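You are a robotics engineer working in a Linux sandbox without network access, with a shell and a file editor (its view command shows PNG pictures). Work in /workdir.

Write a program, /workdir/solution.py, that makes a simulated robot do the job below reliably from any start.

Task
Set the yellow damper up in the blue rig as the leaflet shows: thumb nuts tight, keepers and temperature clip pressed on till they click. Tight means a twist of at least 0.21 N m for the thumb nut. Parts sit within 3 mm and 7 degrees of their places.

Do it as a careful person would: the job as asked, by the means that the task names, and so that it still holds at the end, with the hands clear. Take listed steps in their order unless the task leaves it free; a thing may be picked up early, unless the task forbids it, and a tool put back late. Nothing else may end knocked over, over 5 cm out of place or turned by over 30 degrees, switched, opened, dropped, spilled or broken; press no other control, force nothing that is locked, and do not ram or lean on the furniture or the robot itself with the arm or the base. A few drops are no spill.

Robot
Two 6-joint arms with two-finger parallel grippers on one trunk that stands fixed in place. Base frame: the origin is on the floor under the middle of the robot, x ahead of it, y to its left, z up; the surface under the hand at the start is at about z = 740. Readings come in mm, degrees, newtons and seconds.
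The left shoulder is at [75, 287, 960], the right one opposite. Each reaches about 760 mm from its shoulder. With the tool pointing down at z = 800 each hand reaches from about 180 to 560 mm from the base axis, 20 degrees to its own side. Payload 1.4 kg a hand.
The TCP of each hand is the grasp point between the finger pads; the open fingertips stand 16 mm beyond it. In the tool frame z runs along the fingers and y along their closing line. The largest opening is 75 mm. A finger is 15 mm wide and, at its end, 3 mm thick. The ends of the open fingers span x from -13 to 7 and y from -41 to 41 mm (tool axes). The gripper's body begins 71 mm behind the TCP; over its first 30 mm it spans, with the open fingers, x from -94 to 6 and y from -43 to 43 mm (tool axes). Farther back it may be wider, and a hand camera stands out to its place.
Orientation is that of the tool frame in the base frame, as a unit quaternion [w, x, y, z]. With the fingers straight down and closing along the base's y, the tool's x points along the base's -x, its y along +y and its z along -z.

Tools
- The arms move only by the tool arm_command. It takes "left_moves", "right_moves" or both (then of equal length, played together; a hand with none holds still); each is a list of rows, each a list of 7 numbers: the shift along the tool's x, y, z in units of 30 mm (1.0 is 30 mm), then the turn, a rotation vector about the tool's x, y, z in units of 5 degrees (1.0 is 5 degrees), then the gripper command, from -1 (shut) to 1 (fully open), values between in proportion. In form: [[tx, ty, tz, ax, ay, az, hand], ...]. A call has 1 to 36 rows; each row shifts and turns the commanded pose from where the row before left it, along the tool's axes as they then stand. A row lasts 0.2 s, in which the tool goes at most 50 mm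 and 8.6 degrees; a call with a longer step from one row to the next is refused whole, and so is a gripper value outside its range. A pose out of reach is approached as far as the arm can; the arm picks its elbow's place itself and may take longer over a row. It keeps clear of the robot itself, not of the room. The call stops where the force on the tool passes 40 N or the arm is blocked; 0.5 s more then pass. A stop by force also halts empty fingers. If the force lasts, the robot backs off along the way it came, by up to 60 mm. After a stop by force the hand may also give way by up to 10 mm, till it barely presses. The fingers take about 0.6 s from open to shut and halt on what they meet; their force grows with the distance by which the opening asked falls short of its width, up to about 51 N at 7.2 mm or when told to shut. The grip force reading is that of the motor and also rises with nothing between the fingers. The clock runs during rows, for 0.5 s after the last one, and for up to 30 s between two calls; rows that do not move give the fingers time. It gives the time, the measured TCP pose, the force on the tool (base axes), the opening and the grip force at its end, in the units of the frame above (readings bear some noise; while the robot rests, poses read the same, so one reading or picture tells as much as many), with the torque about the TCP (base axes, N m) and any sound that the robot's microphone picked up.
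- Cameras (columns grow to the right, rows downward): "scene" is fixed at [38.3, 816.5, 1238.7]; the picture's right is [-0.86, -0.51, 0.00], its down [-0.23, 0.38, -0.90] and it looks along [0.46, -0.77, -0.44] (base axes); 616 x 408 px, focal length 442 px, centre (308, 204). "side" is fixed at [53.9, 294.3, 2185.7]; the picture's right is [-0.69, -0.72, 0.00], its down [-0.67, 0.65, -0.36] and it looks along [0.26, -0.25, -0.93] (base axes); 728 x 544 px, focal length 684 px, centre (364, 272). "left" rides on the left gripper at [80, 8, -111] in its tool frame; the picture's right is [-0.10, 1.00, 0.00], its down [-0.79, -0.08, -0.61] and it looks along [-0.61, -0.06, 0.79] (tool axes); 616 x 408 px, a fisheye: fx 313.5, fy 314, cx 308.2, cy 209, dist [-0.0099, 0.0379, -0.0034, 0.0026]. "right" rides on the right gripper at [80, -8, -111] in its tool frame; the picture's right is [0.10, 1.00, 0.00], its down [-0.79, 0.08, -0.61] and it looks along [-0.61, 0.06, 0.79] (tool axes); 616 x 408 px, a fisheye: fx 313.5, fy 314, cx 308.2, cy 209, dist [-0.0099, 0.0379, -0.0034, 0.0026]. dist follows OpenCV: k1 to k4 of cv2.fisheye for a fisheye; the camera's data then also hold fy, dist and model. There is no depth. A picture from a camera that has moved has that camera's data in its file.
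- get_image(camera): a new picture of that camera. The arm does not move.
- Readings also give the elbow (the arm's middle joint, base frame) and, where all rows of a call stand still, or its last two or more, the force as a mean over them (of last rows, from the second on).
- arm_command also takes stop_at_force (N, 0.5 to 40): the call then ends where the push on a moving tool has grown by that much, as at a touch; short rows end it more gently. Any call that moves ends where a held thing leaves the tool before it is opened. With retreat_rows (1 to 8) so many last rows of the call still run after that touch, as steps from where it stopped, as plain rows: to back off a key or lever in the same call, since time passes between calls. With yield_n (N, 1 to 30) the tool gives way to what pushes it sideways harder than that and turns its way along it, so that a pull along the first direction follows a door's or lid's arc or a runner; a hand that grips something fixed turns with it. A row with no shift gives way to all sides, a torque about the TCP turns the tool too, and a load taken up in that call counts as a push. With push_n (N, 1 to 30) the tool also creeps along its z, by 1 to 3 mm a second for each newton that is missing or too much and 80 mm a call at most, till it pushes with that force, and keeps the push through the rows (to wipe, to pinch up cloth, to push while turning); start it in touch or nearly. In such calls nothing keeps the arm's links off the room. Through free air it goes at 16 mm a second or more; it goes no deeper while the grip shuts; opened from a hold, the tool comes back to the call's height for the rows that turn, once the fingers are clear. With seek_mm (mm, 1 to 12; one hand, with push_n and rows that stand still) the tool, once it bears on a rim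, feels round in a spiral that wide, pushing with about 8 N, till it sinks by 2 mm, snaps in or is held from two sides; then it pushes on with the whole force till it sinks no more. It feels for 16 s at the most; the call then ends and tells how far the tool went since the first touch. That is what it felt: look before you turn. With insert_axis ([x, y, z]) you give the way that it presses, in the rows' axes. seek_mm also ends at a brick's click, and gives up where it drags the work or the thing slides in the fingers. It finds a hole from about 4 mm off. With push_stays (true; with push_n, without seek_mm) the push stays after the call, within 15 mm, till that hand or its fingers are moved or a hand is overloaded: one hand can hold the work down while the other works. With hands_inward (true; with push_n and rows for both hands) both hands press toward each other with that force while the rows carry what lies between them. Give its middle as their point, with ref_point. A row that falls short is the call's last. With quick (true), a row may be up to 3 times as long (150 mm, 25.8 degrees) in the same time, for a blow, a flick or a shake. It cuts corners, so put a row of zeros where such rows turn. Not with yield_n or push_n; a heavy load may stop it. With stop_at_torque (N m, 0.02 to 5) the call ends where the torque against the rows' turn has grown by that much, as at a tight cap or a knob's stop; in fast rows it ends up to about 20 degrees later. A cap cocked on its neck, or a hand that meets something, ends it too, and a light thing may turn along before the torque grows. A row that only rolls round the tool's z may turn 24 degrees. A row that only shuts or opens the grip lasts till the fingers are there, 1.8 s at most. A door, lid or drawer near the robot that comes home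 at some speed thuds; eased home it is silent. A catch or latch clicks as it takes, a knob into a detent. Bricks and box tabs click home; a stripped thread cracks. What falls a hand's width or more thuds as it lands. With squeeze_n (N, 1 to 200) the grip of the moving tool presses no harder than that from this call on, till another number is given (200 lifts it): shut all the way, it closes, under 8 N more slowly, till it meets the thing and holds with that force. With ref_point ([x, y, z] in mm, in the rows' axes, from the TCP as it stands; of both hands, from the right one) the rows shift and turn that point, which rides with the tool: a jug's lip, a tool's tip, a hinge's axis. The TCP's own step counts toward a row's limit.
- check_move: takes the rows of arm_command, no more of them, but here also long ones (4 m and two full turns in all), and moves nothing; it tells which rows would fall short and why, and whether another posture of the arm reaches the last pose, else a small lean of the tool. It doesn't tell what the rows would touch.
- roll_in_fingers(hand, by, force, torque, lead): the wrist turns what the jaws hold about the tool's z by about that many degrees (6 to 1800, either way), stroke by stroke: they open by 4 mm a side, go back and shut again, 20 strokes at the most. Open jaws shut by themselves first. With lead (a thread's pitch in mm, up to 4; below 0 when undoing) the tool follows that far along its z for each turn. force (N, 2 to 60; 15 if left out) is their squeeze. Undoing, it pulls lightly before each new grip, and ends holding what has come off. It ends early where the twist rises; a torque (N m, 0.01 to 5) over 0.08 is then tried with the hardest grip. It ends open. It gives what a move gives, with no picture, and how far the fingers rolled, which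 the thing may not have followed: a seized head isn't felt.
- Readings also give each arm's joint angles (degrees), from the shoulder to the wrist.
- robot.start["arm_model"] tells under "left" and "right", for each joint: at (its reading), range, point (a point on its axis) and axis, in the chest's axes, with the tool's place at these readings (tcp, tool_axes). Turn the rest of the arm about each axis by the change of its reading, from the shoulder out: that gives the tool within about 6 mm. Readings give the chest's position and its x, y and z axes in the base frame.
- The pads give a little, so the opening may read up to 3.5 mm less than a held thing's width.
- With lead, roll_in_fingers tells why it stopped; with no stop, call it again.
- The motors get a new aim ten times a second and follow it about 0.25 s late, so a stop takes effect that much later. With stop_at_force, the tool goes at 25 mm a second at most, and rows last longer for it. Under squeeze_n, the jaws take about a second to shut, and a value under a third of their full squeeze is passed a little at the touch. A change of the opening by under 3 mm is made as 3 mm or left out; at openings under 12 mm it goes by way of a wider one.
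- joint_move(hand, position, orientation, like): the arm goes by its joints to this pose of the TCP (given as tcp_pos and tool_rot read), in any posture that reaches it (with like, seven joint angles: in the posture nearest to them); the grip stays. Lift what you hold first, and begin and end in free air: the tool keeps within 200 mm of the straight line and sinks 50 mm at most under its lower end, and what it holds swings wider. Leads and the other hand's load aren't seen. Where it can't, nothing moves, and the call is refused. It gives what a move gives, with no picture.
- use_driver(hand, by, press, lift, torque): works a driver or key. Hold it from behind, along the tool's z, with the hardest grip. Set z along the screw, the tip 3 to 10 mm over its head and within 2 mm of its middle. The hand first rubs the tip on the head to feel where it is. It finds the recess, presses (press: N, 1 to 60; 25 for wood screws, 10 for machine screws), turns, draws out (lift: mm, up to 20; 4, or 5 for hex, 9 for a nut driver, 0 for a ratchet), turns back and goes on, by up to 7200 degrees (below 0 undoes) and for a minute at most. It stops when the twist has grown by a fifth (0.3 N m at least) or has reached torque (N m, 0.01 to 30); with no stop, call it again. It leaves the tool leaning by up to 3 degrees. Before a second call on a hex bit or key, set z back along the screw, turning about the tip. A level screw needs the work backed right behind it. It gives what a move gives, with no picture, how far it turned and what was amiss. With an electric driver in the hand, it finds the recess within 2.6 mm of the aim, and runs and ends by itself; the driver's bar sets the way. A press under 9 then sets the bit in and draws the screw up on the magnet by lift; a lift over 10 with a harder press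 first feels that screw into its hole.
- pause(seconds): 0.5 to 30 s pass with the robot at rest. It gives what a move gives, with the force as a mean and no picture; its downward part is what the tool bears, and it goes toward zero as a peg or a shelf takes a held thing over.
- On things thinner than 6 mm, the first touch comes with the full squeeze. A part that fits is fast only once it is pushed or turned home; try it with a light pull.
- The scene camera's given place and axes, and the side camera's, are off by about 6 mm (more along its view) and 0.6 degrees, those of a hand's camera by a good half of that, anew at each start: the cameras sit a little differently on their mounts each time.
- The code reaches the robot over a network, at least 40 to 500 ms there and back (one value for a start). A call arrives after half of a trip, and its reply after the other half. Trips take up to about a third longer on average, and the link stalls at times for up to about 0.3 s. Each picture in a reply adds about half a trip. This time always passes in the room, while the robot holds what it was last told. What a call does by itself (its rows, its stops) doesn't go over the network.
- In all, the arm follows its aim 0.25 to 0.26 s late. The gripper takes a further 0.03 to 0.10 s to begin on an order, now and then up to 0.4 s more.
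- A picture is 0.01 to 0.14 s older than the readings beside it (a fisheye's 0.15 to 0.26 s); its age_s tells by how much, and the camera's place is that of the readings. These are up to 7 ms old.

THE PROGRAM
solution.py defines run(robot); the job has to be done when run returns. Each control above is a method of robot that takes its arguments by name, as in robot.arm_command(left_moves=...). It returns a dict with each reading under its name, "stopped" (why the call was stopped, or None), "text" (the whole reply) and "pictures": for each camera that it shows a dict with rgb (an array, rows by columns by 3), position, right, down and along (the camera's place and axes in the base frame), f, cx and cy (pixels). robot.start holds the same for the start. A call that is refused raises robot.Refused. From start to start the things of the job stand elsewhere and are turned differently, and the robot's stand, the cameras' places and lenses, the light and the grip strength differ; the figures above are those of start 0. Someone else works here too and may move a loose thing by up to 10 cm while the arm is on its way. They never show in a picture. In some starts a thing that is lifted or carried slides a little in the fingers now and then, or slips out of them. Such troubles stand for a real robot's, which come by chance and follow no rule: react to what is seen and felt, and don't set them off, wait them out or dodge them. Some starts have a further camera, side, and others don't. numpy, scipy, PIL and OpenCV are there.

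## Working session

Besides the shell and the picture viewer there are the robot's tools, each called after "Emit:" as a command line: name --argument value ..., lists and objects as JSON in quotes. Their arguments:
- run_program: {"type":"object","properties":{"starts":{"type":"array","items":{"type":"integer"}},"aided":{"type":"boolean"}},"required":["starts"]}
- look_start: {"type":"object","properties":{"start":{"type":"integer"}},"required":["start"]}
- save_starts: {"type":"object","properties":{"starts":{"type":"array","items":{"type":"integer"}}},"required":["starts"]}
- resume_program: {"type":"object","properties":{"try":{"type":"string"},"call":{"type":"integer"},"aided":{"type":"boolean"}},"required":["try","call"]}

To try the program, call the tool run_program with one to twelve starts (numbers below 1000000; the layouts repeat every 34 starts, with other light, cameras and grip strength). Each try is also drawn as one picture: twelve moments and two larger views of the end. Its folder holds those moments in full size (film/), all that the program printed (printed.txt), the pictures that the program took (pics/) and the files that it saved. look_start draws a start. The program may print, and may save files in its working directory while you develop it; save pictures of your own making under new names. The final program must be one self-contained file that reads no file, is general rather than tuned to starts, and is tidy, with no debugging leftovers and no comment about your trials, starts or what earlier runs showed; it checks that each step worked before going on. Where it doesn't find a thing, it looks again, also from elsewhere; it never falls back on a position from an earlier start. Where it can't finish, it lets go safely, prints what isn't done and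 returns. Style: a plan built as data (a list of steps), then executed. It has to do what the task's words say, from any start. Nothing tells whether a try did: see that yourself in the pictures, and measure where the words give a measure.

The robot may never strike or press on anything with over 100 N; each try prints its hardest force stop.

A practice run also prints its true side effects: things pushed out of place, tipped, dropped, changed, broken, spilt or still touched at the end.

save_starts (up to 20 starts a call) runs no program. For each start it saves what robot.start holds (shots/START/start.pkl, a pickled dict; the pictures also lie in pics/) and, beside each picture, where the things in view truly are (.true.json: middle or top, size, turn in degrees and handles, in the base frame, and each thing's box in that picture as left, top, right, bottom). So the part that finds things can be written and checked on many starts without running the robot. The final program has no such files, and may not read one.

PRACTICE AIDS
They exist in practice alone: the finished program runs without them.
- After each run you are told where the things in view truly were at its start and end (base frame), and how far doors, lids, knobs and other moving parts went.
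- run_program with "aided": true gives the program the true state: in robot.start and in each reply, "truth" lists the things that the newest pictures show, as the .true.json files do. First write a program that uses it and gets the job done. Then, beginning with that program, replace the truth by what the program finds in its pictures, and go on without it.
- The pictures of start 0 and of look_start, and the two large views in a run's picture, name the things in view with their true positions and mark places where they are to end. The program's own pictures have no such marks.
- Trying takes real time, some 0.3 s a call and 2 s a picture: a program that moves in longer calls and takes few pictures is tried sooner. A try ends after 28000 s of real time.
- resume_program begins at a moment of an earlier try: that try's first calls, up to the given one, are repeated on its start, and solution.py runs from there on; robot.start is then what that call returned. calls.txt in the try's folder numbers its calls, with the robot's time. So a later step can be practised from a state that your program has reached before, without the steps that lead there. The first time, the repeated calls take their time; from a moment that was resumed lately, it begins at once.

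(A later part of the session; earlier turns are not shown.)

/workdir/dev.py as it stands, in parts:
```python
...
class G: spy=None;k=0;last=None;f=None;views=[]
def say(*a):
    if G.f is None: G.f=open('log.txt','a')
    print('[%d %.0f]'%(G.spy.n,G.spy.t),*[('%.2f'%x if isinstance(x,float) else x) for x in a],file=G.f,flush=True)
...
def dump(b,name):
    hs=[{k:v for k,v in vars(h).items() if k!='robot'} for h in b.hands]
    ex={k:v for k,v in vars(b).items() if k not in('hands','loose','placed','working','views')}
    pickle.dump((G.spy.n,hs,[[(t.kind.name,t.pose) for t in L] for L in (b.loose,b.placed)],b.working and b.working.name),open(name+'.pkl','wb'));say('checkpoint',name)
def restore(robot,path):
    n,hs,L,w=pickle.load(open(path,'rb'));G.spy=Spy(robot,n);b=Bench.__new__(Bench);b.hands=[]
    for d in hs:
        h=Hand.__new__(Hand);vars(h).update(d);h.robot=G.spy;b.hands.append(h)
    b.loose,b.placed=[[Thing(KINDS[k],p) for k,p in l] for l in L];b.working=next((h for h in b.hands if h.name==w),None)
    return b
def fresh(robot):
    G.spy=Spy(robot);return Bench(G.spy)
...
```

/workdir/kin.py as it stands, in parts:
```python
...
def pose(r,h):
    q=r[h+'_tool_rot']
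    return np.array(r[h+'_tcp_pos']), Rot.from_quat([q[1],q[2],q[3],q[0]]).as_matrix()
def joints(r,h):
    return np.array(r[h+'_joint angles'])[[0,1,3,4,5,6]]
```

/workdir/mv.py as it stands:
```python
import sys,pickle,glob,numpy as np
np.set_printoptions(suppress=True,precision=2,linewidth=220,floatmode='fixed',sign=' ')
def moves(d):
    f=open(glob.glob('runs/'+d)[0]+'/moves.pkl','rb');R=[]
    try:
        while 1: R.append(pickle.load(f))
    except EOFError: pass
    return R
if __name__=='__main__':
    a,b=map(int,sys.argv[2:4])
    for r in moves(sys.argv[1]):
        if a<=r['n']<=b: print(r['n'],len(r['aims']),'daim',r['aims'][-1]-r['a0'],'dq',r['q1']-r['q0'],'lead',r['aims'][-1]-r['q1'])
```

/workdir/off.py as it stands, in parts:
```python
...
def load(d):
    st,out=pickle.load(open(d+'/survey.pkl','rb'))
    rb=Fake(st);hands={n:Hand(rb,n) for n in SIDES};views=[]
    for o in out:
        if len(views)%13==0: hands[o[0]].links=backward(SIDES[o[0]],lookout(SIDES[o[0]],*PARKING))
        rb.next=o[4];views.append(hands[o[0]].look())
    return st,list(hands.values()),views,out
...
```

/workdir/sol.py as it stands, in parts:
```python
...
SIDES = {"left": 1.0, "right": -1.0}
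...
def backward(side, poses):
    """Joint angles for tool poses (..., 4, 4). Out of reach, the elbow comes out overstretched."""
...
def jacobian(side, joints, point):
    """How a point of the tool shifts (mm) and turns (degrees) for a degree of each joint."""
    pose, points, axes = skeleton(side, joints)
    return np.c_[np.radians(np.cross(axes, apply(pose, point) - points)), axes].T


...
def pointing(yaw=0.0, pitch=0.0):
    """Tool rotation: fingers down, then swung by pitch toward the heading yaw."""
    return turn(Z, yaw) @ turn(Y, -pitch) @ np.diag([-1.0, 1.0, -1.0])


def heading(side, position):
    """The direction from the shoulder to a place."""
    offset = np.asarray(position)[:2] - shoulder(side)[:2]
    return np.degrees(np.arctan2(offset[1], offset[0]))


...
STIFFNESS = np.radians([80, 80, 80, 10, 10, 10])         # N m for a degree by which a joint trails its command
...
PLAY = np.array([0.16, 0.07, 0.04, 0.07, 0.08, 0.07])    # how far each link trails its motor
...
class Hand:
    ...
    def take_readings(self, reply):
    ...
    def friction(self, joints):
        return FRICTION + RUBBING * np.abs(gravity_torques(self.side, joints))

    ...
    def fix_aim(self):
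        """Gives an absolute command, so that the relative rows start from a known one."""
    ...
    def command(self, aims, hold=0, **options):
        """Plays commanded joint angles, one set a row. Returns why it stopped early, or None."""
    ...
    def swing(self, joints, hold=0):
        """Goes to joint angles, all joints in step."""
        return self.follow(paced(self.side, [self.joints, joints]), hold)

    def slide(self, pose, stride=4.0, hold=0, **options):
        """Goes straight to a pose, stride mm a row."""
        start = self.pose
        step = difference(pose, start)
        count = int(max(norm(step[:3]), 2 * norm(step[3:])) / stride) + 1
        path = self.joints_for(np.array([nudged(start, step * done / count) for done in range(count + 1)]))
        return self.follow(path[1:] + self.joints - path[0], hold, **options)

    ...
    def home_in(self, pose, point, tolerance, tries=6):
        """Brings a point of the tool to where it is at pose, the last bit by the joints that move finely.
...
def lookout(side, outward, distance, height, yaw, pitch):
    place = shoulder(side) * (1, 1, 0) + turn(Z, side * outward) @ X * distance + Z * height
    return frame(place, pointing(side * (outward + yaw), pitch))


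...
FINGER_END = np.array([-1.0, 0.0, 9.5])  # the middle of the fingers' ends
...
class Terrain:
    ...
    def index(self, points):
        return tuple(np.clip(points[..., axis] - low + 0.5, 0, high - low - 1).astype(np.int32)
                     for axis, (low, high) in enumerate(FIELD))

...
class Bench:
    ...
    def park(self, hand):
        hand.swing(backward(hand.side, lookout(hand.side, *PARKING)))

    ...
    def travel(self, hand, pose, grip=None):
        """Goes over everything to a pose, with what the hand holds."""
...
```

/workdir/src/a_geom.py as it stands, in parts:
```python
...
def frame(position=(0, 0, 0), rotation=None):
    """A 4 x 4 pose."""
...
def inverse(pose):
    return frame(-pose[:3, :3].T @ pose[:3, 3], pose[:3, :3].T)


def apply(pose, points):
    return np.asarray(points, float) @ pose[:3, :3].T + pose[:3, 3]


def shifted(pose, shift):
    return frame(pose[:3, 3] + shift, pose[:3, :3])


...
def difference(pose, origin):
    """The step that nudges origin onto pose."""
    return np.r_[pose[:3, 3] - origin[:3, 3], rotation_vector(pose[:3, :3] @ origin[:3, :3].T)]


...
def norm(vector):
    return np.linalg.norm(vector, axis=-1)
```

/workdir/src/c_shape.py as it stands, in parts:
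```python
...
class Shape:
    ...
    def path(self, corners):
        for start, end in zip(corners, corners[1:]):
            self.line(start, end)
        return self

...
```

```bash
cd /workdir && cat > id2.py <<'E'
from mv import *
from sol import *
def offs(r):
    s=SIDES[r['hand']];J=jacobian(s,r['q1'],np.zeros(3))
    lead=-(np.degrees(J[:3]).T@r['F']/1000+J[3:].T@r['T'])/STIFFNESS
    d=lead-(r['aims'][-1]-r['q1']);return np.r_[d,J@d]
if __name__=='__main__':
  for d,step in(('027*',40),('022*',8),('023*',12),('025*',14),('026*',20)):
    R=[r for r in moves(d) if not r['stop']]
    for k in range(0,len(R),step):
        S=R[k:k+step];o=np.array([offs(r) for r in S if r['hand']==S[-1]['hand']]);print(d,S[0]['n'],S[-1]['hand'][0],o.mean(0)[:6],o.mean(0)[6:],'sd',o.std(0)[:6])
E
python id2.py; grep -n joint_move runs/027_start0/calls.txt runs/026_start0/calls.txt | head -20
```

```text
027* 85 l [ 0.03 -1.28  0.20 -3.45 -0.22  0.28] [13.80 -6.52 12.12 -1.94 -4.14  0.16] sd [ 0.24  0.35  0.39  2.00  0.69  0.45]
027* 125 l [ 0.22 -0.81  0.13 -2.18 -0.29  0.23] [ 7.88 -6.21  7.60 -1.38 -2.54 -0.11] sd [ 0.24  0.25  0.28  1.47  0.71  0.42]
027* 165 l [ 0.24  0.01  0.09  0.60 -0.13  0.15] [-3.61 -1.25 -1.00  0.09  0.70 -0.13] sd [ 0.20  0.30  0.34  1.79  0.62  0.30]
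027* 205 l [ 0.27  0.10  0.16  0.62 -0.12  0.16] [-4.19 -1.29 -2.05  0.17  0.85 -0.16] sd [ 0.16  0.23  0.34  1.65  0.60  0.37]
027* 245 r [ 0.12 -2.06  1.16 -5.45  0.06 -0.29] [19.84  8.07 12.16  2.12 -6.01  0.40] sd [ 0.23  0.24  0.59  2.14  0.66  0.44]
027* 285 r [ 0.11 -1.42  0.27 -4.25 -0.03 -0.17] [17.43  7.53 10.80  1.91 -5.07  0.28] sd [ 0.28  0.33  0.67  1.61  0.68  0.43]
027* 325 r [ 0.02 -0.49 -0.68 -3.54  0.12 -0.28] [17.33  6.06  7.23  1.51 -4.49  0.27] sd [ 0.26  0.33  0.58  1.56  0.68  0.37]
027* 365 r [ 0.15 -0.09 -1.02 -2.36  0.08 -0.14] [12.39  5.68  5.41  1.13 -3.30  0.27] sd [ 0.24  0.87  1.09  3.13  0.65  0.32]
027* 408 r [ 0.21  0.36  2.59  5.79 -0.67  0.96] [-34.23  -8.07 -13.74  -2.35   8.54  -0.63] sd [ 0.00  0.00  0.00  0.00  0.00  0.00]
022* 422 l [ 0.07 -0.26  0.25  0.24  0.13  0.11] [-2.26 -4.23  0.90 -0.94  0.30  0.07] sd [ 0.19  1.40  0.61  4.05  0.55  0.41]
022* 438 l [ 0.10 -1.95  0.58 -4.99  0.28  0.08] [20.02 -7.62 16.84 -2.01 -6.03  0.07] sd [ 0.26  0.26  0.25  1.38  0.66  0.31]
022* 446 l [ 0.16 -2.16  0.19 -6.54  0.66  0.38] [ 28.83 -10.38  21.25  -2.50  -8.15   0.43] sd [ 0.10  0.27  0.12  0.97  0.13  0.05]
023* 451 l [ 0.02 -1.19  0.41 -3.98  0.21  0.35] [16.14 -5.95  9.29 -1.60 -4.51  0.38] sd [ 0.13  1.05  0.25  4.34  1.05  0.37]
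023* 469 l [ 0.01 -1.14  0.06 -4.30 -0.04  0.23] [18.88 -7.72 10.68 -2.06 -5.04  0.22] sd [ 0.16  0.90  0.23  3.76  1.09  0.45]
023* 485 l [ 0.08 -1.45 -0.17 -5.55  0.00  0.29] [ 25.42 -10.43  14.91  -2.61  -6.74   0.23] sd [ 0.17  0.80  0.22  3.19  1.19  0.46]
023* 503 l [ 0.06 -0.97 -0.23 -3.76  0.05  0.15] [17.81 -7.30 10.49 -1.77 -4.69  0.11] sd [ 0.21  0.71  0.29  3.43  0.97  0.48]
023* 519 l [-0.04 -1.25 -0.58 -5.27 -0.12  0.23] [ 26.21 -10.21  15.11  -2.73  -6.66   0.25] sd [ 0.28  0.66  0.25  2.28  0.98  0.48]
025* 576 l [-0.11 -0.15 -0.05 -0.92 -0.18 -0.06] [ 4.37 -1.12  2.20 -0.53 -1.01 -0.02] sd [ 0.33  1.51  0.28  5.68  1.01  0.33]
025* 592 l [ 0.30 -0.05 -0.01 -0.49  1.28  0.19] [ 2.51  0.48  0.66  0.95 -0.92  0.32] sd [ 0.14  1.60  0.27  6.20  0.44  0.24]
025* 608 l [ 0.12 -1.65  0.34 -6.61  1.62 -0.11] [29.34 -5.94 15.02 -1.04 -8.04  0.21] sd [ 0.22  0.45  0.42  1.63  0.56  0.19]
026* 451 l [-0.08 -0.40  0.46 -0.30  0.34 -0.06] [ 0.21  1.76  1.12  0.24 -0.35  0.14] sd [ 0.23  0.88  0.41  3.59  0.63  0.30]
026* 479 l [ 0.13  0.75  0.30  3.28  0.44  0.07] [-15.68   5.91  -9.92   1.85   3.93   0.09] sd [ 0.22  1.31  0.39  3.45  0.46  0.20]
026* 505 l [-0.22 -1.11  0.48 -3.84 -0.55  0.22] [14.74 -5.52  9.29 -2.14 -3.97  0.24] sd [ 0.22  0.96  0.37  3.90  0.70  0.39]
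026* 531 l [-0.25 -0.24  0.43 -0.84 -0.42 -0.13] [ 1.97  0.34  0.41 -0.55 -0.48 -0.01] sd [ 0.26  0.87  0.27  2.90  0.84  0.21]
026* 557 l [ 0.02  0.04  0.23  1.26  0.59 -0.33] [-5.52  4.07 -2.32  1.18  1.19 -0.14] sd [ 0.12  0.47  0.43  1.75  0.31  0.16]
runs/027_start0/calls.txt:1:1 0.8 s joint_move
runs/027_start0/calls.txt:3:3 7.0 s joint_move
runs/027_start0/calls.txt:409:409 678.3 s joint_move
runs/026_start0/calls.txt:1:1 0.8 s joint_move
runs/026_start0/calls.txt:3:3 7.0 s joint_move
```

```bash
cd /workdir && cat > solution.py <<'E'
import sys; sys.path.insert(0,'/workdir')
from ex import *
def centre(h,tag):
    a=h.aim.copy();L=[]
    for s in (1,-1,1,-1):
        d=np.array([1.5,-2.5,2.5,2.5,2.5,2.5])*s;h.command(np.linspace(h.aim,a+d,4)[1:],3);L.append(h.aim-h.joints)
    h.command([a],2);L=np.array(L);m=L.mean(0)
    say(h.name,tag,'q3 %.0f'%h.joints[2],'mid',m,'half',(L[0]+L[2]-L[1]-L[3])/4,'cart',jacobian(h.side,h.joints,np.zeros(3))@m)
def run(robot):
    b=restore(robot,'/workdir/runs/020_start0/c0.pkl')
    for h,pitch,y in zip(b.hands,(22,15),(147,-103)):
        centre(h,'parked')
        p=np.array([0,y,150.]);P=frame(p,pointing(heading(h.side,apply(inverse(h.base),p))+20,pitch));b.travel(h,P);centre(h,'P')
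        for k in range(2):
            h.aim_is_known=False;q=h.joints.copy();h.fix_aim();say('jm moved',h.joints-q);centre(h,'fixed')
        for k in range(3): b.park(h);b.travel(h,P)
        centre(h,'again');b.park(h);centre(h,'parked')
E
```

```text
(no output)
```

Emit:
resume_program --try "020_start0" --call 84

```text
start 0: the program ran to its end; ended at 368 s after 81 calls; force stops 0; side effects: none; picture: runs/028_start0/film.png
truly, at the start (base frame, mm): load cell middle [594.0, 312.0, 775.0], turned -65.0 degrees; crosshead block middle [373.0, -368.0, 775.0], turned 142.0 degrees; test damper middle [298.0, -68.0, 758.0], turned -89.0 degrees; eye spacer middle [378.0, 448.0, 746.0], turned 140.0 degrees; eye bush middle [646.0, 138.0, 753.0], turned 30.0 degrees; eye washer middle [413.0, 335.0, 760.0], turned -57.0 degrees; load weight middle [560.0, -331.0, 747.0], turned 106.0 degrees; eye spacer middle [398.0, -213.0, 746.0], turned -94.0 degrees; eye bush middle [413.0, -89.0, 753.0], turned -24.0 degrees; eye washer middle [446.0, 285.0, 760.0], turned -57.0 degrees; load weight middle [468.0, -519.0, 747.0], turned 161.0 degrees; stroke sensor middle [350.0, -67.0, 748.0], turned -88.0 degrees; load saddle middle [723.0, -280.0, 762.0], turned 171.0 degrees; thumb nut middle [474.0, 434.0, 748.0], turned 126.0 degrees; sensor keeper middle [339.0, 119.0, 747.0], turned -66.0 degrees; thumb nut middle [629.0, -270.0, 748.0], turned 53.0 degrees
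truly, at the end (base frame, mm): load cell middle [594.0, 312.0, 775.0], turned -65.0 degrees; crosshead block middle [373.0, -368.0, 775.0], turned 142.0 degrees; test damper middle [298.0, -68.0, 758.0], turned -89.0 degrees; eye spacer middle [378.0, 448.0, 746.0], turned 140.0 degrees; eye bush middle [646.0, 138.0, 753.0], turned 30.0 degrees; eye washer middle [413.0, 335.0, 760.0], turned -57.0 degrees; load weight middle [560.0, -331.0, 747.0], turned 106.0 degrees; eye spacer middle [398.0, -213.0, 746.0], turned -94.0 degrees; eye bush middle [413.0, -89.0, 753.0], turned -24.0 degrees; eye washer middle [446.0, 285.0, 760.0], turned -57.0 degrees; load weight middle [468.0, -519.0, 747.0], turned 161.0 degrees; stroke sensor middle [350.0, -67.0, 748.0], turned -88.0 degrees; load saddle middle [723.0, -280.0, 762.0], turned 171.0 degrees; thumb nut middle [474.0, 434.0, 748.0], turned 126.0 degrees; sensor keeper middle [339.0, 119.0, 747.0], turned -66.0 degrees; thumb nut middle [629.0, -270.0, 748.0], turned 53.0 degrees
```

```bash
cd /workdir && cat runs/028_start0/log.txt | cut -c1-260; grep -v '[}] $' runs/028_start0/calls.log | cut -c1-300 | head
```

```text
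[89 170] left parked q3 94 mid [ 0.06 -0.06 -0.13 -0.13  0.05  0.04] half [ 0.54 -0.94  0.81  0.52  0.84  0.68] cart [ 0.6   0.93  0.65  0.31 -0.08 -0.02]
[95 185] left P q3 69 mid [-0.06  0.23 -0.44  0.07  0.01  0.03] half [ 0.35 -1.21  0.74  0.86  0.75  0.62] cart [ 1.58 -0.1   0.36 -0.06 -0.13  0.09]
[96 186] jm moved [-0.1   0.05 -0.02  0.05 -0.1   0.1 ]
[101 195] left fixed q3 68 mid [-0.03 -0.27 -0.1   0.07  0.   -0.05] half [ 0.31 -1.36  0.73  0.8   0.65  0.5 ] cart [ 0.62  0.05  2.74 -0.09 -0.28 -0.02]
[102 196] jm moved [-0.06  0.08 -0.08  0.07 -0.08 -0.  ]
[107 204] left fixed q3 68 mid [ 0.08 -0.11 -0.25 -0.1   0.09 -0.05] half [ 0.29 -1.47  0.81  0.73  0.65  0.65] cart [ 1.5  -1.01  2.34 -0.07 -0.46 -0.09]
[118 248] left again q3 68 mid [ 0.07  0.11 -0.35 -0.12  0.08  0.06] half [ 0.35 -1.31  0.94  0.72  0.69  0.63] cart [ 1.76 -1.16  0.97 -0.08 -0.36  0.01]
[124 263] left parked q3 97 mid [ 0.18 -0.34  0.13 -0.22  0.01  0.2 ] half [ 0.51 -1.04  0.89  0.5   0.76  0.7 ] cart [ 1.01 -0.14  0.83  0.39 -0.16  0.02]
[129 271] right parked q3 94 mid [ 0.12  0.06 -0.3   0.08 -0.08  0.14] half [ 0.44 -0.99  0.89  0.53  0.78  0.55] cart [ 1.27 -0.52  0.85 -0.1  -0.14 -0.03]
[136 288] right P q3 45 mid [-0.1   0.77 -1.53  0.51 -0.11 -0.09] half [ 0.38 -1.27  0.98  0.31  0.85  0.5 ] cart [ 2.92  0.47  0.47  0.18 -0.21  0.01]
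[137 289] jm moved [-0.06  0.05 -0.09  0.08 -0.11  0.  ]
[142 298] right fixed q3 45 mid [-0.04 -0.04 -0.53  0.08 -0.1   0.  ] half [ 0.29 -1.62  0.99  0.47  0.75  0.4 ] cart [ 1.75  0.61  2.74  0.27 -0.43 -0.02]
[143 298] jm moved [-0.07 -0.06  0.14 -0.07 -0.11  0.1 ]
[148 307] right fixed q3 45 mid [ 0.05 -0.3   0.09 -0.11  0.03  0.05] half [ 0.32 -1.38  0.62  0.71  0.78  0.55] cart [ 0.34  0.57  2.1   0.09 -0.3   0.  ]
[159 353] right again q3 42 mid [ 0.05 -0.11  0.13 -0.2   0.07  0.1 ] half [ 0.33 -1.35  0.8   0.49  0.75  0.55] cart [ 0.29  0.46  0.3   0.01 -0.16 -0.06]
[165 368] right parked q3 98 mid [-0.08 -0.03 -0.3   0.04  0.05 -0.06] half [ 0.4  -0.94  0.87  0.46  0.75  0.55] cart [-0.   -1.32  1.26 -0.29 -0.08 -0.01]
```

```bash
cd /workdir && python - <<'E'
s=open('solution.py').read()
s=s[:s.index('def run')]+'''def run(robot):
    b=restore(robot,'/workdir/runs/020_start0/c0.pkl');h=b.hands[1];rng=np.random.default_rng(1)
    p=np.array([0,-103,170.]);P=frame(p,pointing(heading(h.side,apply(inverse(h.base),p))+20,15));b.travel(h,P)
    def fix(): h.aim_is_known=False;h.fix_aim()
    fix();centre(h,'fixed');a=h.aim.copy()
    for k in range(30): h.command([a+rng.normal(size=6)*.4],0)
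    h.command([a]);centre(h,'30 random calls')
    fix();centre(h,'fixed');a=h.aim.copy()
    for k in range(4): h.command(list(a+rng.normal(size=(30,6))*.4),0)
    h.command([a]);centre(h,'120 random rows')
    fix();centre(h,'fixed');a=h.aim.copy()
    for k in range(30): h.command([a],2)
    centre(h,'30 still calls')
    fix();centre(h,'fixed');a=h.aim.copy()
    for k in range(15): h.command([a+np.array([.3,1,-1,.5,.5,.5])],2);h.robot.pause(seconds=.5);h.command([a],2)
    centre(h,'30 back and forth')
    for v in (.0049,.00049):
        p0=h.reply['right_tcp_pos']
        for k in range(3 if v>.001 else 12): h.take_readings(h.robot.arm_command(right_moves=[[0,v,0,0,0,0,1]]*36))
        say(v,np.array(h.reply['right_tcp_pos'])-p0)
'''
open('solution.py','w').write(s)
E
```

```text
(no output)
```

Emit:
resume_program --try "020_start0" --call 84

```text
start 0: the program ran to its end; ended at 505 s after 171 calls; force stops 0; side effects: none; picture: runs/029_start0/film.png
truly, at the start (base frame, mm): load cell middle [594.0, 312.0, 775.0], turned -65.0 degrees; crosshead block middle [373.0, -368.0, 775.0], turned 142.0 degrees; test damper middle [298.0, -68.0, 758.0], turned -89.0 degrees; eye spacer middle [378.0, 448.0, 746.0], turned 140.0 degrees; eye bush middle [646.0, 138.0, 753.0], turned 30.0 degrees; eye washer middle [413.0, 335.0, 760.0], turned -57.0 degrees; load weight middle [560.0, -331.0, 747.0], turned 106.0 degrees; eye spacer middle [398.0, -213.0, 746.0], turned -94.0 degrees; eye bush middle [413.0, -89.0, 753.0], turned -24.0 degrees; eye washer middle [446.0, 285.0, 760.0], turned -57.0 degrees; load weight middle [468.0, -519.0, 747.0], turned 161.0 degrees; stroke sensor middle [350.0, -67.0, 748.0], turned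 -88.0 degrees; load saddle middle [723.0, -280.0, 762.0], turned 171.0 degrees; thumb nut middle [474.0, 434.0, 748.0], turned 126.0 degrees; sensor keeper middle [339.0, 119.0, 747.0], turned -66.0 degrees; thumb nut middle [629.0, -270.0, 748.0], turned 53.0 degrees
truly, at the end (base frame, mm): load cell middle [594.0, 312.0, 775.0], turned -65.0 degrees; crosshead block middle [373.0, -368.0, 775.0], turned 142.0 degrees; test damper middle [298.0, -68.0, 758.0], turned -89.0 degrees; eye spacer middle [378.0, 448.0, 746.0], turned 140.0 degrees; eye bush middle [646.0, 138.0, 753.0], turned 30.0 degrees; eye washer middle [413.0, 335.0, 760.0], turned -57.0 degrees; load weight middle [560.0, -331.0, 747.0], turned 106.0 degrees; eye spacer middle [398.0, -213.0, 746.0], turned -94.0 degrees; eye bush middle [413.0, -89.0, 753.0], turned -24.0 degrees; eye washer middle [446.0, 285.0, 760.0], turned -57.0 degrees; load weight middle [468.0, -519.0, 747.0], turned 161.0 degrees; stroke sensor middle [350.0, -67.0, 748.0], turned -88.0 degrees; load saddle middle [723.0, -280.0, 762.0], turned 171.0 degrees; thumb nut middle [474.0, 434.0, 748.0], turned 126.0 degrees; sensor keeper middle [339.0, 119.0, 747.0], turned -66.0 degrees; thumb nut middle [629.0, -270.0, 748.0], turned 53.0 degrees
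```

```bash
cd /workdir && cat runs/029_start0/log.txt | cut -c1-260; grep -v '[}] $' runs/029_start0/calls.log | cut -c1-300 | head
```

```text
[91 178] right fixed q3 36 mid [ 0.01 -0.19  0.15 -0.19  0.02 -0.07] half [ 0.3  -1.05 -0.63  0.92  0.78  0.47] cart [ 0.48  0.17  0.88  0.05 -0.23  0.08]
[127 213] right 30 random calls q3 35 mid [ 0.03 -0.32  0.37 -0.05  0.07 -0.02] half [ 0.28 -1.19 -0.58  0.78  0.77  0.47] cart [-0.71 -0.24  1.01 -0.07 -0.03  0.04]
[133 223] right fixed q3 35 mid [-0.02 -0.51  0.9  -0.5  -0.1  -0.03] half [ 0.3  -0.95 -1.2   1.18  0.76  0.52] cart [-0.44 -0.09  0.27  0.13 -0.07  0.02]
[143 259] right 120 random rows q3 36 mid [ 0.04  0.04 -0.41  0.04 -0.13 -0.1 ] half [ 0.27 -1.61  0.73  0.21  0.73  0.55] cart [ 0.94  1.    1.45  0.22 -0.28  0.16]
[149 268] right fixed q3 36 mid [ 0.04 -0.17  0.38 -0.18 -0.01  0.1 ] half [ 0.28 -1.26 -0.27  0.91  0.67  0.55] cart [-0.55  0.3  -0.21  0.02  0.05 -0.05]
[184 314] right 30 still calls q3 37 mid [ 0.08 -0.21  0.27 -0.03 -0.07  0.02] half [ 0.29 -1.23 -0.14  0.8   0.78  0.58] cart [-0.88  0.65  0.57  0.06  0.05  0.07]
[190 324] right fixed q3 37 mid [ 0.08 -0.17  0.15 -0.07 -0.04  0.05] half [ 0.33 -1.38  0.19  0.66  0.75  0.6 ] cart [-0.36  0.78  0.78  0.07 -0.07  0.05]
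[240 387] right 30 back and forth q3 36 mid [-0.02 -0.17 -0.06  0.1  -0.07 -0.1 ] half [ 0.31 -1.52  0.27  0.6   0.77  0.55] cart [-0.01 -0.09  1.67  0.09 -0.12  0.09]
[243 411] 0.00 [-7.6  6.9 -2.5]
[255 505] 0.00 [-3.2  1.7  0.3]
```

```bash
cd /workdir && cat > hc.py <<'E'
from dev import *
SUB=np.array(list(itertools.product((0,1),repeat=6)))[1:]
SAME=np.array([.05,.2,.35,.12,.08,.08]);REV=np.array([.08,.3,.45,.22,.12,.12])
def choose(h,miss,slopes):
    best=(np.inf,None)
    for m in SUB:
        A=slopes*m;step=np.linalg.solve(A.T@A+np.eye(6),A.T@miss)
        noise=np.where(step*h.drag>0,SAME,REV)*m
        c=norm(miss-slopes@step)**2+((slopes*noise)**2).sum()*.5
        if c<best[0]: best=(c,step)
    return best[1]
def loop(h,pose,point,tol,tries,move):
    w=1/np.array(tol)
    for k in range(tries):
        miss=w*difference(pose@frame(point),h.pose@frame(point))
        if np.abs(miss).max()<1: return k
        move(choose(h,miss,w[:,None]*jacobian(h.side,h.joints,point)))
    return tries
def A(h,pose,point,tol,tries):
    n=G.spy.n;h.home_in(pose,point,tol,tries);return G.spy.n-n
def incremental(frac,boost,rows):
  def f(h,pose,point,tol,tries):
    owed=np.zeros(6)
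    def move(step):
        s=np.sign(step)*(np.abs(step)>.02);band=2*(h.friction(h.joints)+PLAY)
        rev=(s!=0)&(s*h.drag<=0);take=np.where(rev,frac*band*(1+np.abs(h.drag))/2,owed)*np.abs(s)
        h.drag=np.where(s!=0,s,h.drag);l0=h.links.copy()
        h.command(np.linspace(h.aim,h.aim+step*np.abs(s)+s*take,rows+1)[1:],2)
        owed[:]=np.where(s!=0,np.where((h.links-l0)*s<.25*np.abs(step),boost*band,0),owed)
    return loop(h,pose,point,tol,tries,move)
  return f
def tracked(gain,frac):
  def f(h,pose,point,tol,tries):
    half=h.friction(h.joints)+PLAY;lead=h.aim-h.links;mid=.5*h.load+.5*(lead-h.drag*half)
    edge={1:mid+frac*half,-1:mid-frac*half}
    for s in edge: edge[s]=np.where(h.drag*s>.9,lead,edge[s])
    def move(step):
        s=np.sign(step)*(np.abs(step)>.02);l0=h.links.copy()
        aim=np.where(s>0,l0+step+edge[1],np.where(s<0,l0+step+edge[-1],h.aim));h.drag=np.where(s!=0,s,h.drag)
        h.command([aim],2);lead=h.aim-h.links;moved=(h.links-l0)*s>.25*np.abs(step)
        for d in edge: edge[d]=np.where(s==d,np.where(moved,edge[d]+gain*(lead-edge[d]),lead+d*.1*half),edge[d])
    return loop(h,pose,point,tol,tries,move)
  return f
VAR={'A':A,'inc.7':incremental(.7,.08,1),'inc.85':incremental(.85,.05,1),'inc.8r3':incremental(.8,.06,3),'trk':tracked(.6,.8)}
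def test(robot,VAR,reps=6):
    b=fresh(robot);rng=np.random.default_rng(0);res={k:[] for k in VAR};p=FINGER_END
    for h in b.hands: h.fix_aim();b.park(h)
    for h,(r,pitch) in zip(b.hands,((480,25),(470,12))):
        P=lookout(h.side,-15,r,880,15,pitch);h.swing(backward(h.side,P),1);h.aim_is_known=False;h.fix_aim();say(h.joints)
        for k in range(reps):
            for name,f in VAR.items():
                T=shifted(P,rng.normal(size=3)*(3,3,0));h.slide(shifted(T,(0,0,10)),hold=1);h.slide(T,hold=1)
                n=f(h,T,p,(.5,.5,1.5,1.5,1.5,3),10);res[name].append((n,norm(difference(T@frame(p),h.pose@frame(p))[:2])))
        b.park(h)
    pickle.dump(res,open('res.pkl','wb'))
E
cat > solution.py <<'E'
import sys; sys.path.insert(0,'/workdir')
from hc import *
def run(robot): test(robot,VAR,5)
E
cat > hr.py <<'E'
import sys,glob,pickle,numpy as np
R=[pickle.load(open(f,'rb')) for f in sorted(glob.glob('runs/'+sys.argv[1]+'*/res.pkl'))]
for k in R[0]:
    a=np.array([r[k] for r in R]);h=a.shape[1]//2
    print('%-10s calls %.1f (L %.1f R %.1f) fail %.2f err %.2f max %.2f'%(k,a[...,0].mean(),a[:,:h,0].mean(),a[:,h:,0].mean(),(a[...,0]>=10).mean(),a[...,1].mean(),a[...,1].max()),a[...,0].mean(1))
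E
```

```text
(no output)
```

Emit:
run_program --starts '[0,3,8]'

```text
start 0: the program ran to its end; ended at 477 s after 328 calls; force stops 0; side effects: none; picture: runs/030_start0/film.png
truly, at the start (base frame, mm): load cell middle [594.0, 312.0, 775.0], turned -65.0 degrees; crosshead block middle [373.0, -368.0, 775.0], turned 142.0 degrees; test damper middle [298.0, -68.0, 758.0], turned -89.0 degrees; eye spacer middle [378.0, 448.0, 746.0], turned 140.0 degrees; eye bush middle [646.0, 138.0, 753.0], turned 30.0 degrees; eye washer middle [413.0, 335.0, 760.0], turned -57.0 degrees; load weight middle [560.0, -331.0, 747.0], turned 106.0 degrees; eye spacer middle [398.0, -213.0, 746.0], turned -94.0 degrees; eye bush middle [413.0, -89.0, 753.0], turned -24.0 degrees; eye washer middle [446.0, 285.0, 760.0], turned -57.0 degrees; load weight middle [468.0, -519.0, 747.0], turned 161.0 degrees; stroke sensor middle [350.0, -67.0, 748.0], turned -88.0 degrees; load saddle middle [723.0, -280.0, 762.0], turned 171.0 degrees; thumb nut middle [474.0, 434.0, 748.0], turned 126.0 degrees; sensor keeper middle [339.0, 119.0, 747.0], turned -66.0 degrees; thumb nut middle [629.0, -270.0, 748.0], turned 53.0 degrees
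truly, at the end (base frame, mm): load cell middle [594.0, 312.0, 775.0], turned -65.0 degrees; crosshead block middle [373.0, -368.0, 775.0], turned 142.0 degrees; test damper middle [298.0, -68.0, 758.0], turned -89.0 degrees; eye spacer middle [378.0, 448.0, 746.0], turned 140.0 degrees; eye bush middle [646.0, 138.0, 753.0], turned 30.0 degrees; eye washer middle [413.0, 335.0, 760.0], turned -57.0 degrees; load weight middle [560.0, -331.0, 747.0], turned 106.0 degrees; eye spacer middle [398.0, -213.0, 746.0], turned -94.0 degrees; eye bush middle [413.0, -89.0, 753.0], turned -24.0 degrees; eye washer middle [446.0, 285.0, 760.0], turned -57.0 degrees; load weight middle [468.0, -519.0, 747.0], turned 161.0 degrees; stroke sensor middle [350.0, -67.0, 748.0], turned -88.0 degrees; load saddle middle [723.0, -280.0, 762.0], turned 171.0 degrees; thumb nut middle [474.0, 434.0, 748.0], turned 126.0 degrees; sensor keeper middle [339.0, 119.0, 747.0], turned -66.0 degrees; thumb nut middle [629.0, -270.0, 748.0], turned 53.0 degrees

start 3: the program ran to its end; ended at 656 s after 381 calls; force stops 0; side effects: none; picture: runs/030_start3/film.png
truly, at the start (base frame, mm): load cell middle [613.0, 519.0, 775.0], turned 141.0 degrees; crosshead block middle [599.0, -228.0, 775.0], turned -57.0 degrees; test damper middle [221.0, 187.0, 758.0], turned -92.0 degrees; eye spacer middle [273.0, 405.0, 746.0], turned -61.0 degrees; eye bush middle [210.0, 473.0, 753.0], turned 127.0 degrees; eye washer middle [430.0, 537.0, 760.0], turned -100.0 degrees; load weight middle [390.0, -275.0, 747.0], turned -82.0 degrees; eye spacer middle [239.0, -30.0, 746.0], turned -97.0 degrees; eye bush middle [335.0, -2.0, 753.0], turned -54.0 degrees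; eye washer middle [420.0, 478.0, 760.0], turned -100.0 degrees; load weight middle [459.0, -142.0, 747.0], turned -12.0 degrees; stroke sensor middle [291.0, 195.0, 748.0], turned -99.0 degrees; load saddle middle [599.0, -103.0, 762.0], turned -62.0 degrees; thumb nut middle [333.0, 477.0, 748.0], turned -49.0 degrees; sensor keeper middle [292.0, 543.0, 747.0], turned 107.0 degrees; thumb nut middle [335.0, -147.0, 748.0], turned 122.0 degrees
truly, at the end (base frame, mm): load cell middle [613.0, 519.0, 775.0], turned 141.0 degrees; crosshead block middle [599.0, -228.0, 775.0], turned -57.0 degrees; test damper middle [221.0, 187.0, 758.0], turned -92.0 degrees; eye spacer middle [273.0, 405.0, 746.0], turned -61.0 degrees; eye bush middle [210.0, 473.0, 753.0], turned 127.0 degrees; eye washer middle [430.0, 537.0, 760.0], turned -100.0 degrees; load weight middle [390.0, -275.0, 747.0], turned -82.0 degrees; eye spacer middle [239.0, -30.0, 746.0], turned -97.0 degrees; eye bush middle [335.0, -2.0, 753.0], turned -54.0 degrees; eye washer middle [420.0, 478.0, 760.0], turned -100.0 degrees; load weight middle [459.0, -142.0, 747.0], turned -12.0 degrees; stroke sensor middle [291.0, 195.0, 748.0], turned -99.0 degrees; load saddle middle [599.0, -103.0, 762.0], turned -62.0 degrees; thumb nut middle [333.0, 477.0, 748.0], turned -49.0 degrees; sensor keeper middle [292.0, 543.0, 747.0], turned 107.0 degrees; thumb nut middle [335.0, -147.0, 748.0], turned 122.0 degrees

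start 8: the program ran to its end; ended at 535 s after 347 calls; force stops 0; side effects: none; picture: runs/030_start8/film.png
truly, at the start (base frame, mm): load cell middle [494.0, 589.0, 775.0], turned 154.0 degrees; crosshead block middle [665.0, -170.0, 775.0], turned 36.0 degrees; test damper middle [278.0, 255.0, 758.0], turned -90.0 degrees; eye spacer middle [407.0, 306.0, 746.0], turned 84.0 degrees; eye bush middle [600.0, 404.0, 753.0], turned 133.0 degrees; eye washer middle [443.0, 504.0, 760.0], turned -89.0 degrees; load weight middle [321.0, -65.0, 747.0], turned -12.0 degrees; eye spacer middle [392.0, -36.0, 746.0], turned 103.0 degrees; eye bush middle [607.0, 44.0, 753.0], turned -14.0 degrees; eye washer middle [444.0, 444.0, 760.0], turned -89.0 degrees; load weight middle [428.0, -265.0, 747.0], turned 155.0 degrees; stroke sensor middle [351.0, 121.0, 748.0], turned -78.0 degrees; load saddle middle [338.0, -179.0, 762.0], turned 116.0 degrees; thumb nut middle [541.0, 442.0, 748.0], turned 116.0 degrees; sensor keeper middle [314.0, 509.0, 747.0], turned 157.0 degrees; thumb nut middle [297.0, -257.0, 748.0], turned -111.0 degrees
truly, at the end (base frame, mm): load cell middle [494.0, 589.0, 775.0], turned 154.0 degrees; crosshead block middle [665.0, -170.0, 775.0], turned 36.0 degrees; test damper middle [278.0, 255.0, 758.0], turned -90.0 degrees; eye spacer middle [407.0, 306.0, 746.0], turned 84.0 degrees; eye bush middle [600.0, 404.0, 753.0], turned 133.0 degrees; eye washer middle [443.0, 504.0, 760.0], turned -89.0 degrees; load weight middle [321.0, -65.0, 747.0], turned -12.0 degrees; eye spacer middle [392.0, -36.0, 746.0], turned 103.0 degrees; eye bush middle [607.0, 44.0, 753.0], turned -14.0 degrees; eye washer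 middle [444.0, 444.0, 760.0], turned -89.0 degrees; load weight middle [428.0, -265.0, 747.0], turned 155.0 degrees; stroke sensor middle [351.0, 121.0, 748.0], turned -78.0 degrees; load saddle middle [338.0, -179.0, 762.0], turned 116.0 degrees; thumb nut middle [541.0, 442.0, 748.0], turned 116.0 degrees; sensor keeper middle [314.0, 509.0, 747.0], turned 157.0 degrees; thumb nut middle [297.0, -257.0, 748.0], turned -111.0 degrees
```

```bash
cd /workdir; python hr.py 030; cat runs/030_start0/log.txt
```

```text
A          calls 6.2 (L 4.9 R 7.4) fail 0.40 err 0.84 max 4.26 [5.  7.3 6.2]
inc.7      calls 5.1 (L 5.2 R 4.9) fail 0.23 err 0.54 max 2.28 [4.6 6.  4.6]
inc.85     calls 4.4 (L 4.5 R 4.2) fail 0.23 err 0.39 max 1.09 [3.4 5.7 4. ]
inc.8r3    calls 3.8 (L 3.5 R 4.0) fail 0.10 err 0.41 max 1.10 [3.6 4.8 2.9]
trk        calls 4.8 (L 5.9 R 3.8) fail 0.10 err 0.50 max 4.14 [5.2 3.3 6. ]
[6 17] [15.71 35.62 81.45 39.04 95.9  14.6 ]
[161 240] [14.78 46.31 61.08 60.68 93.21 15.3 ]
```

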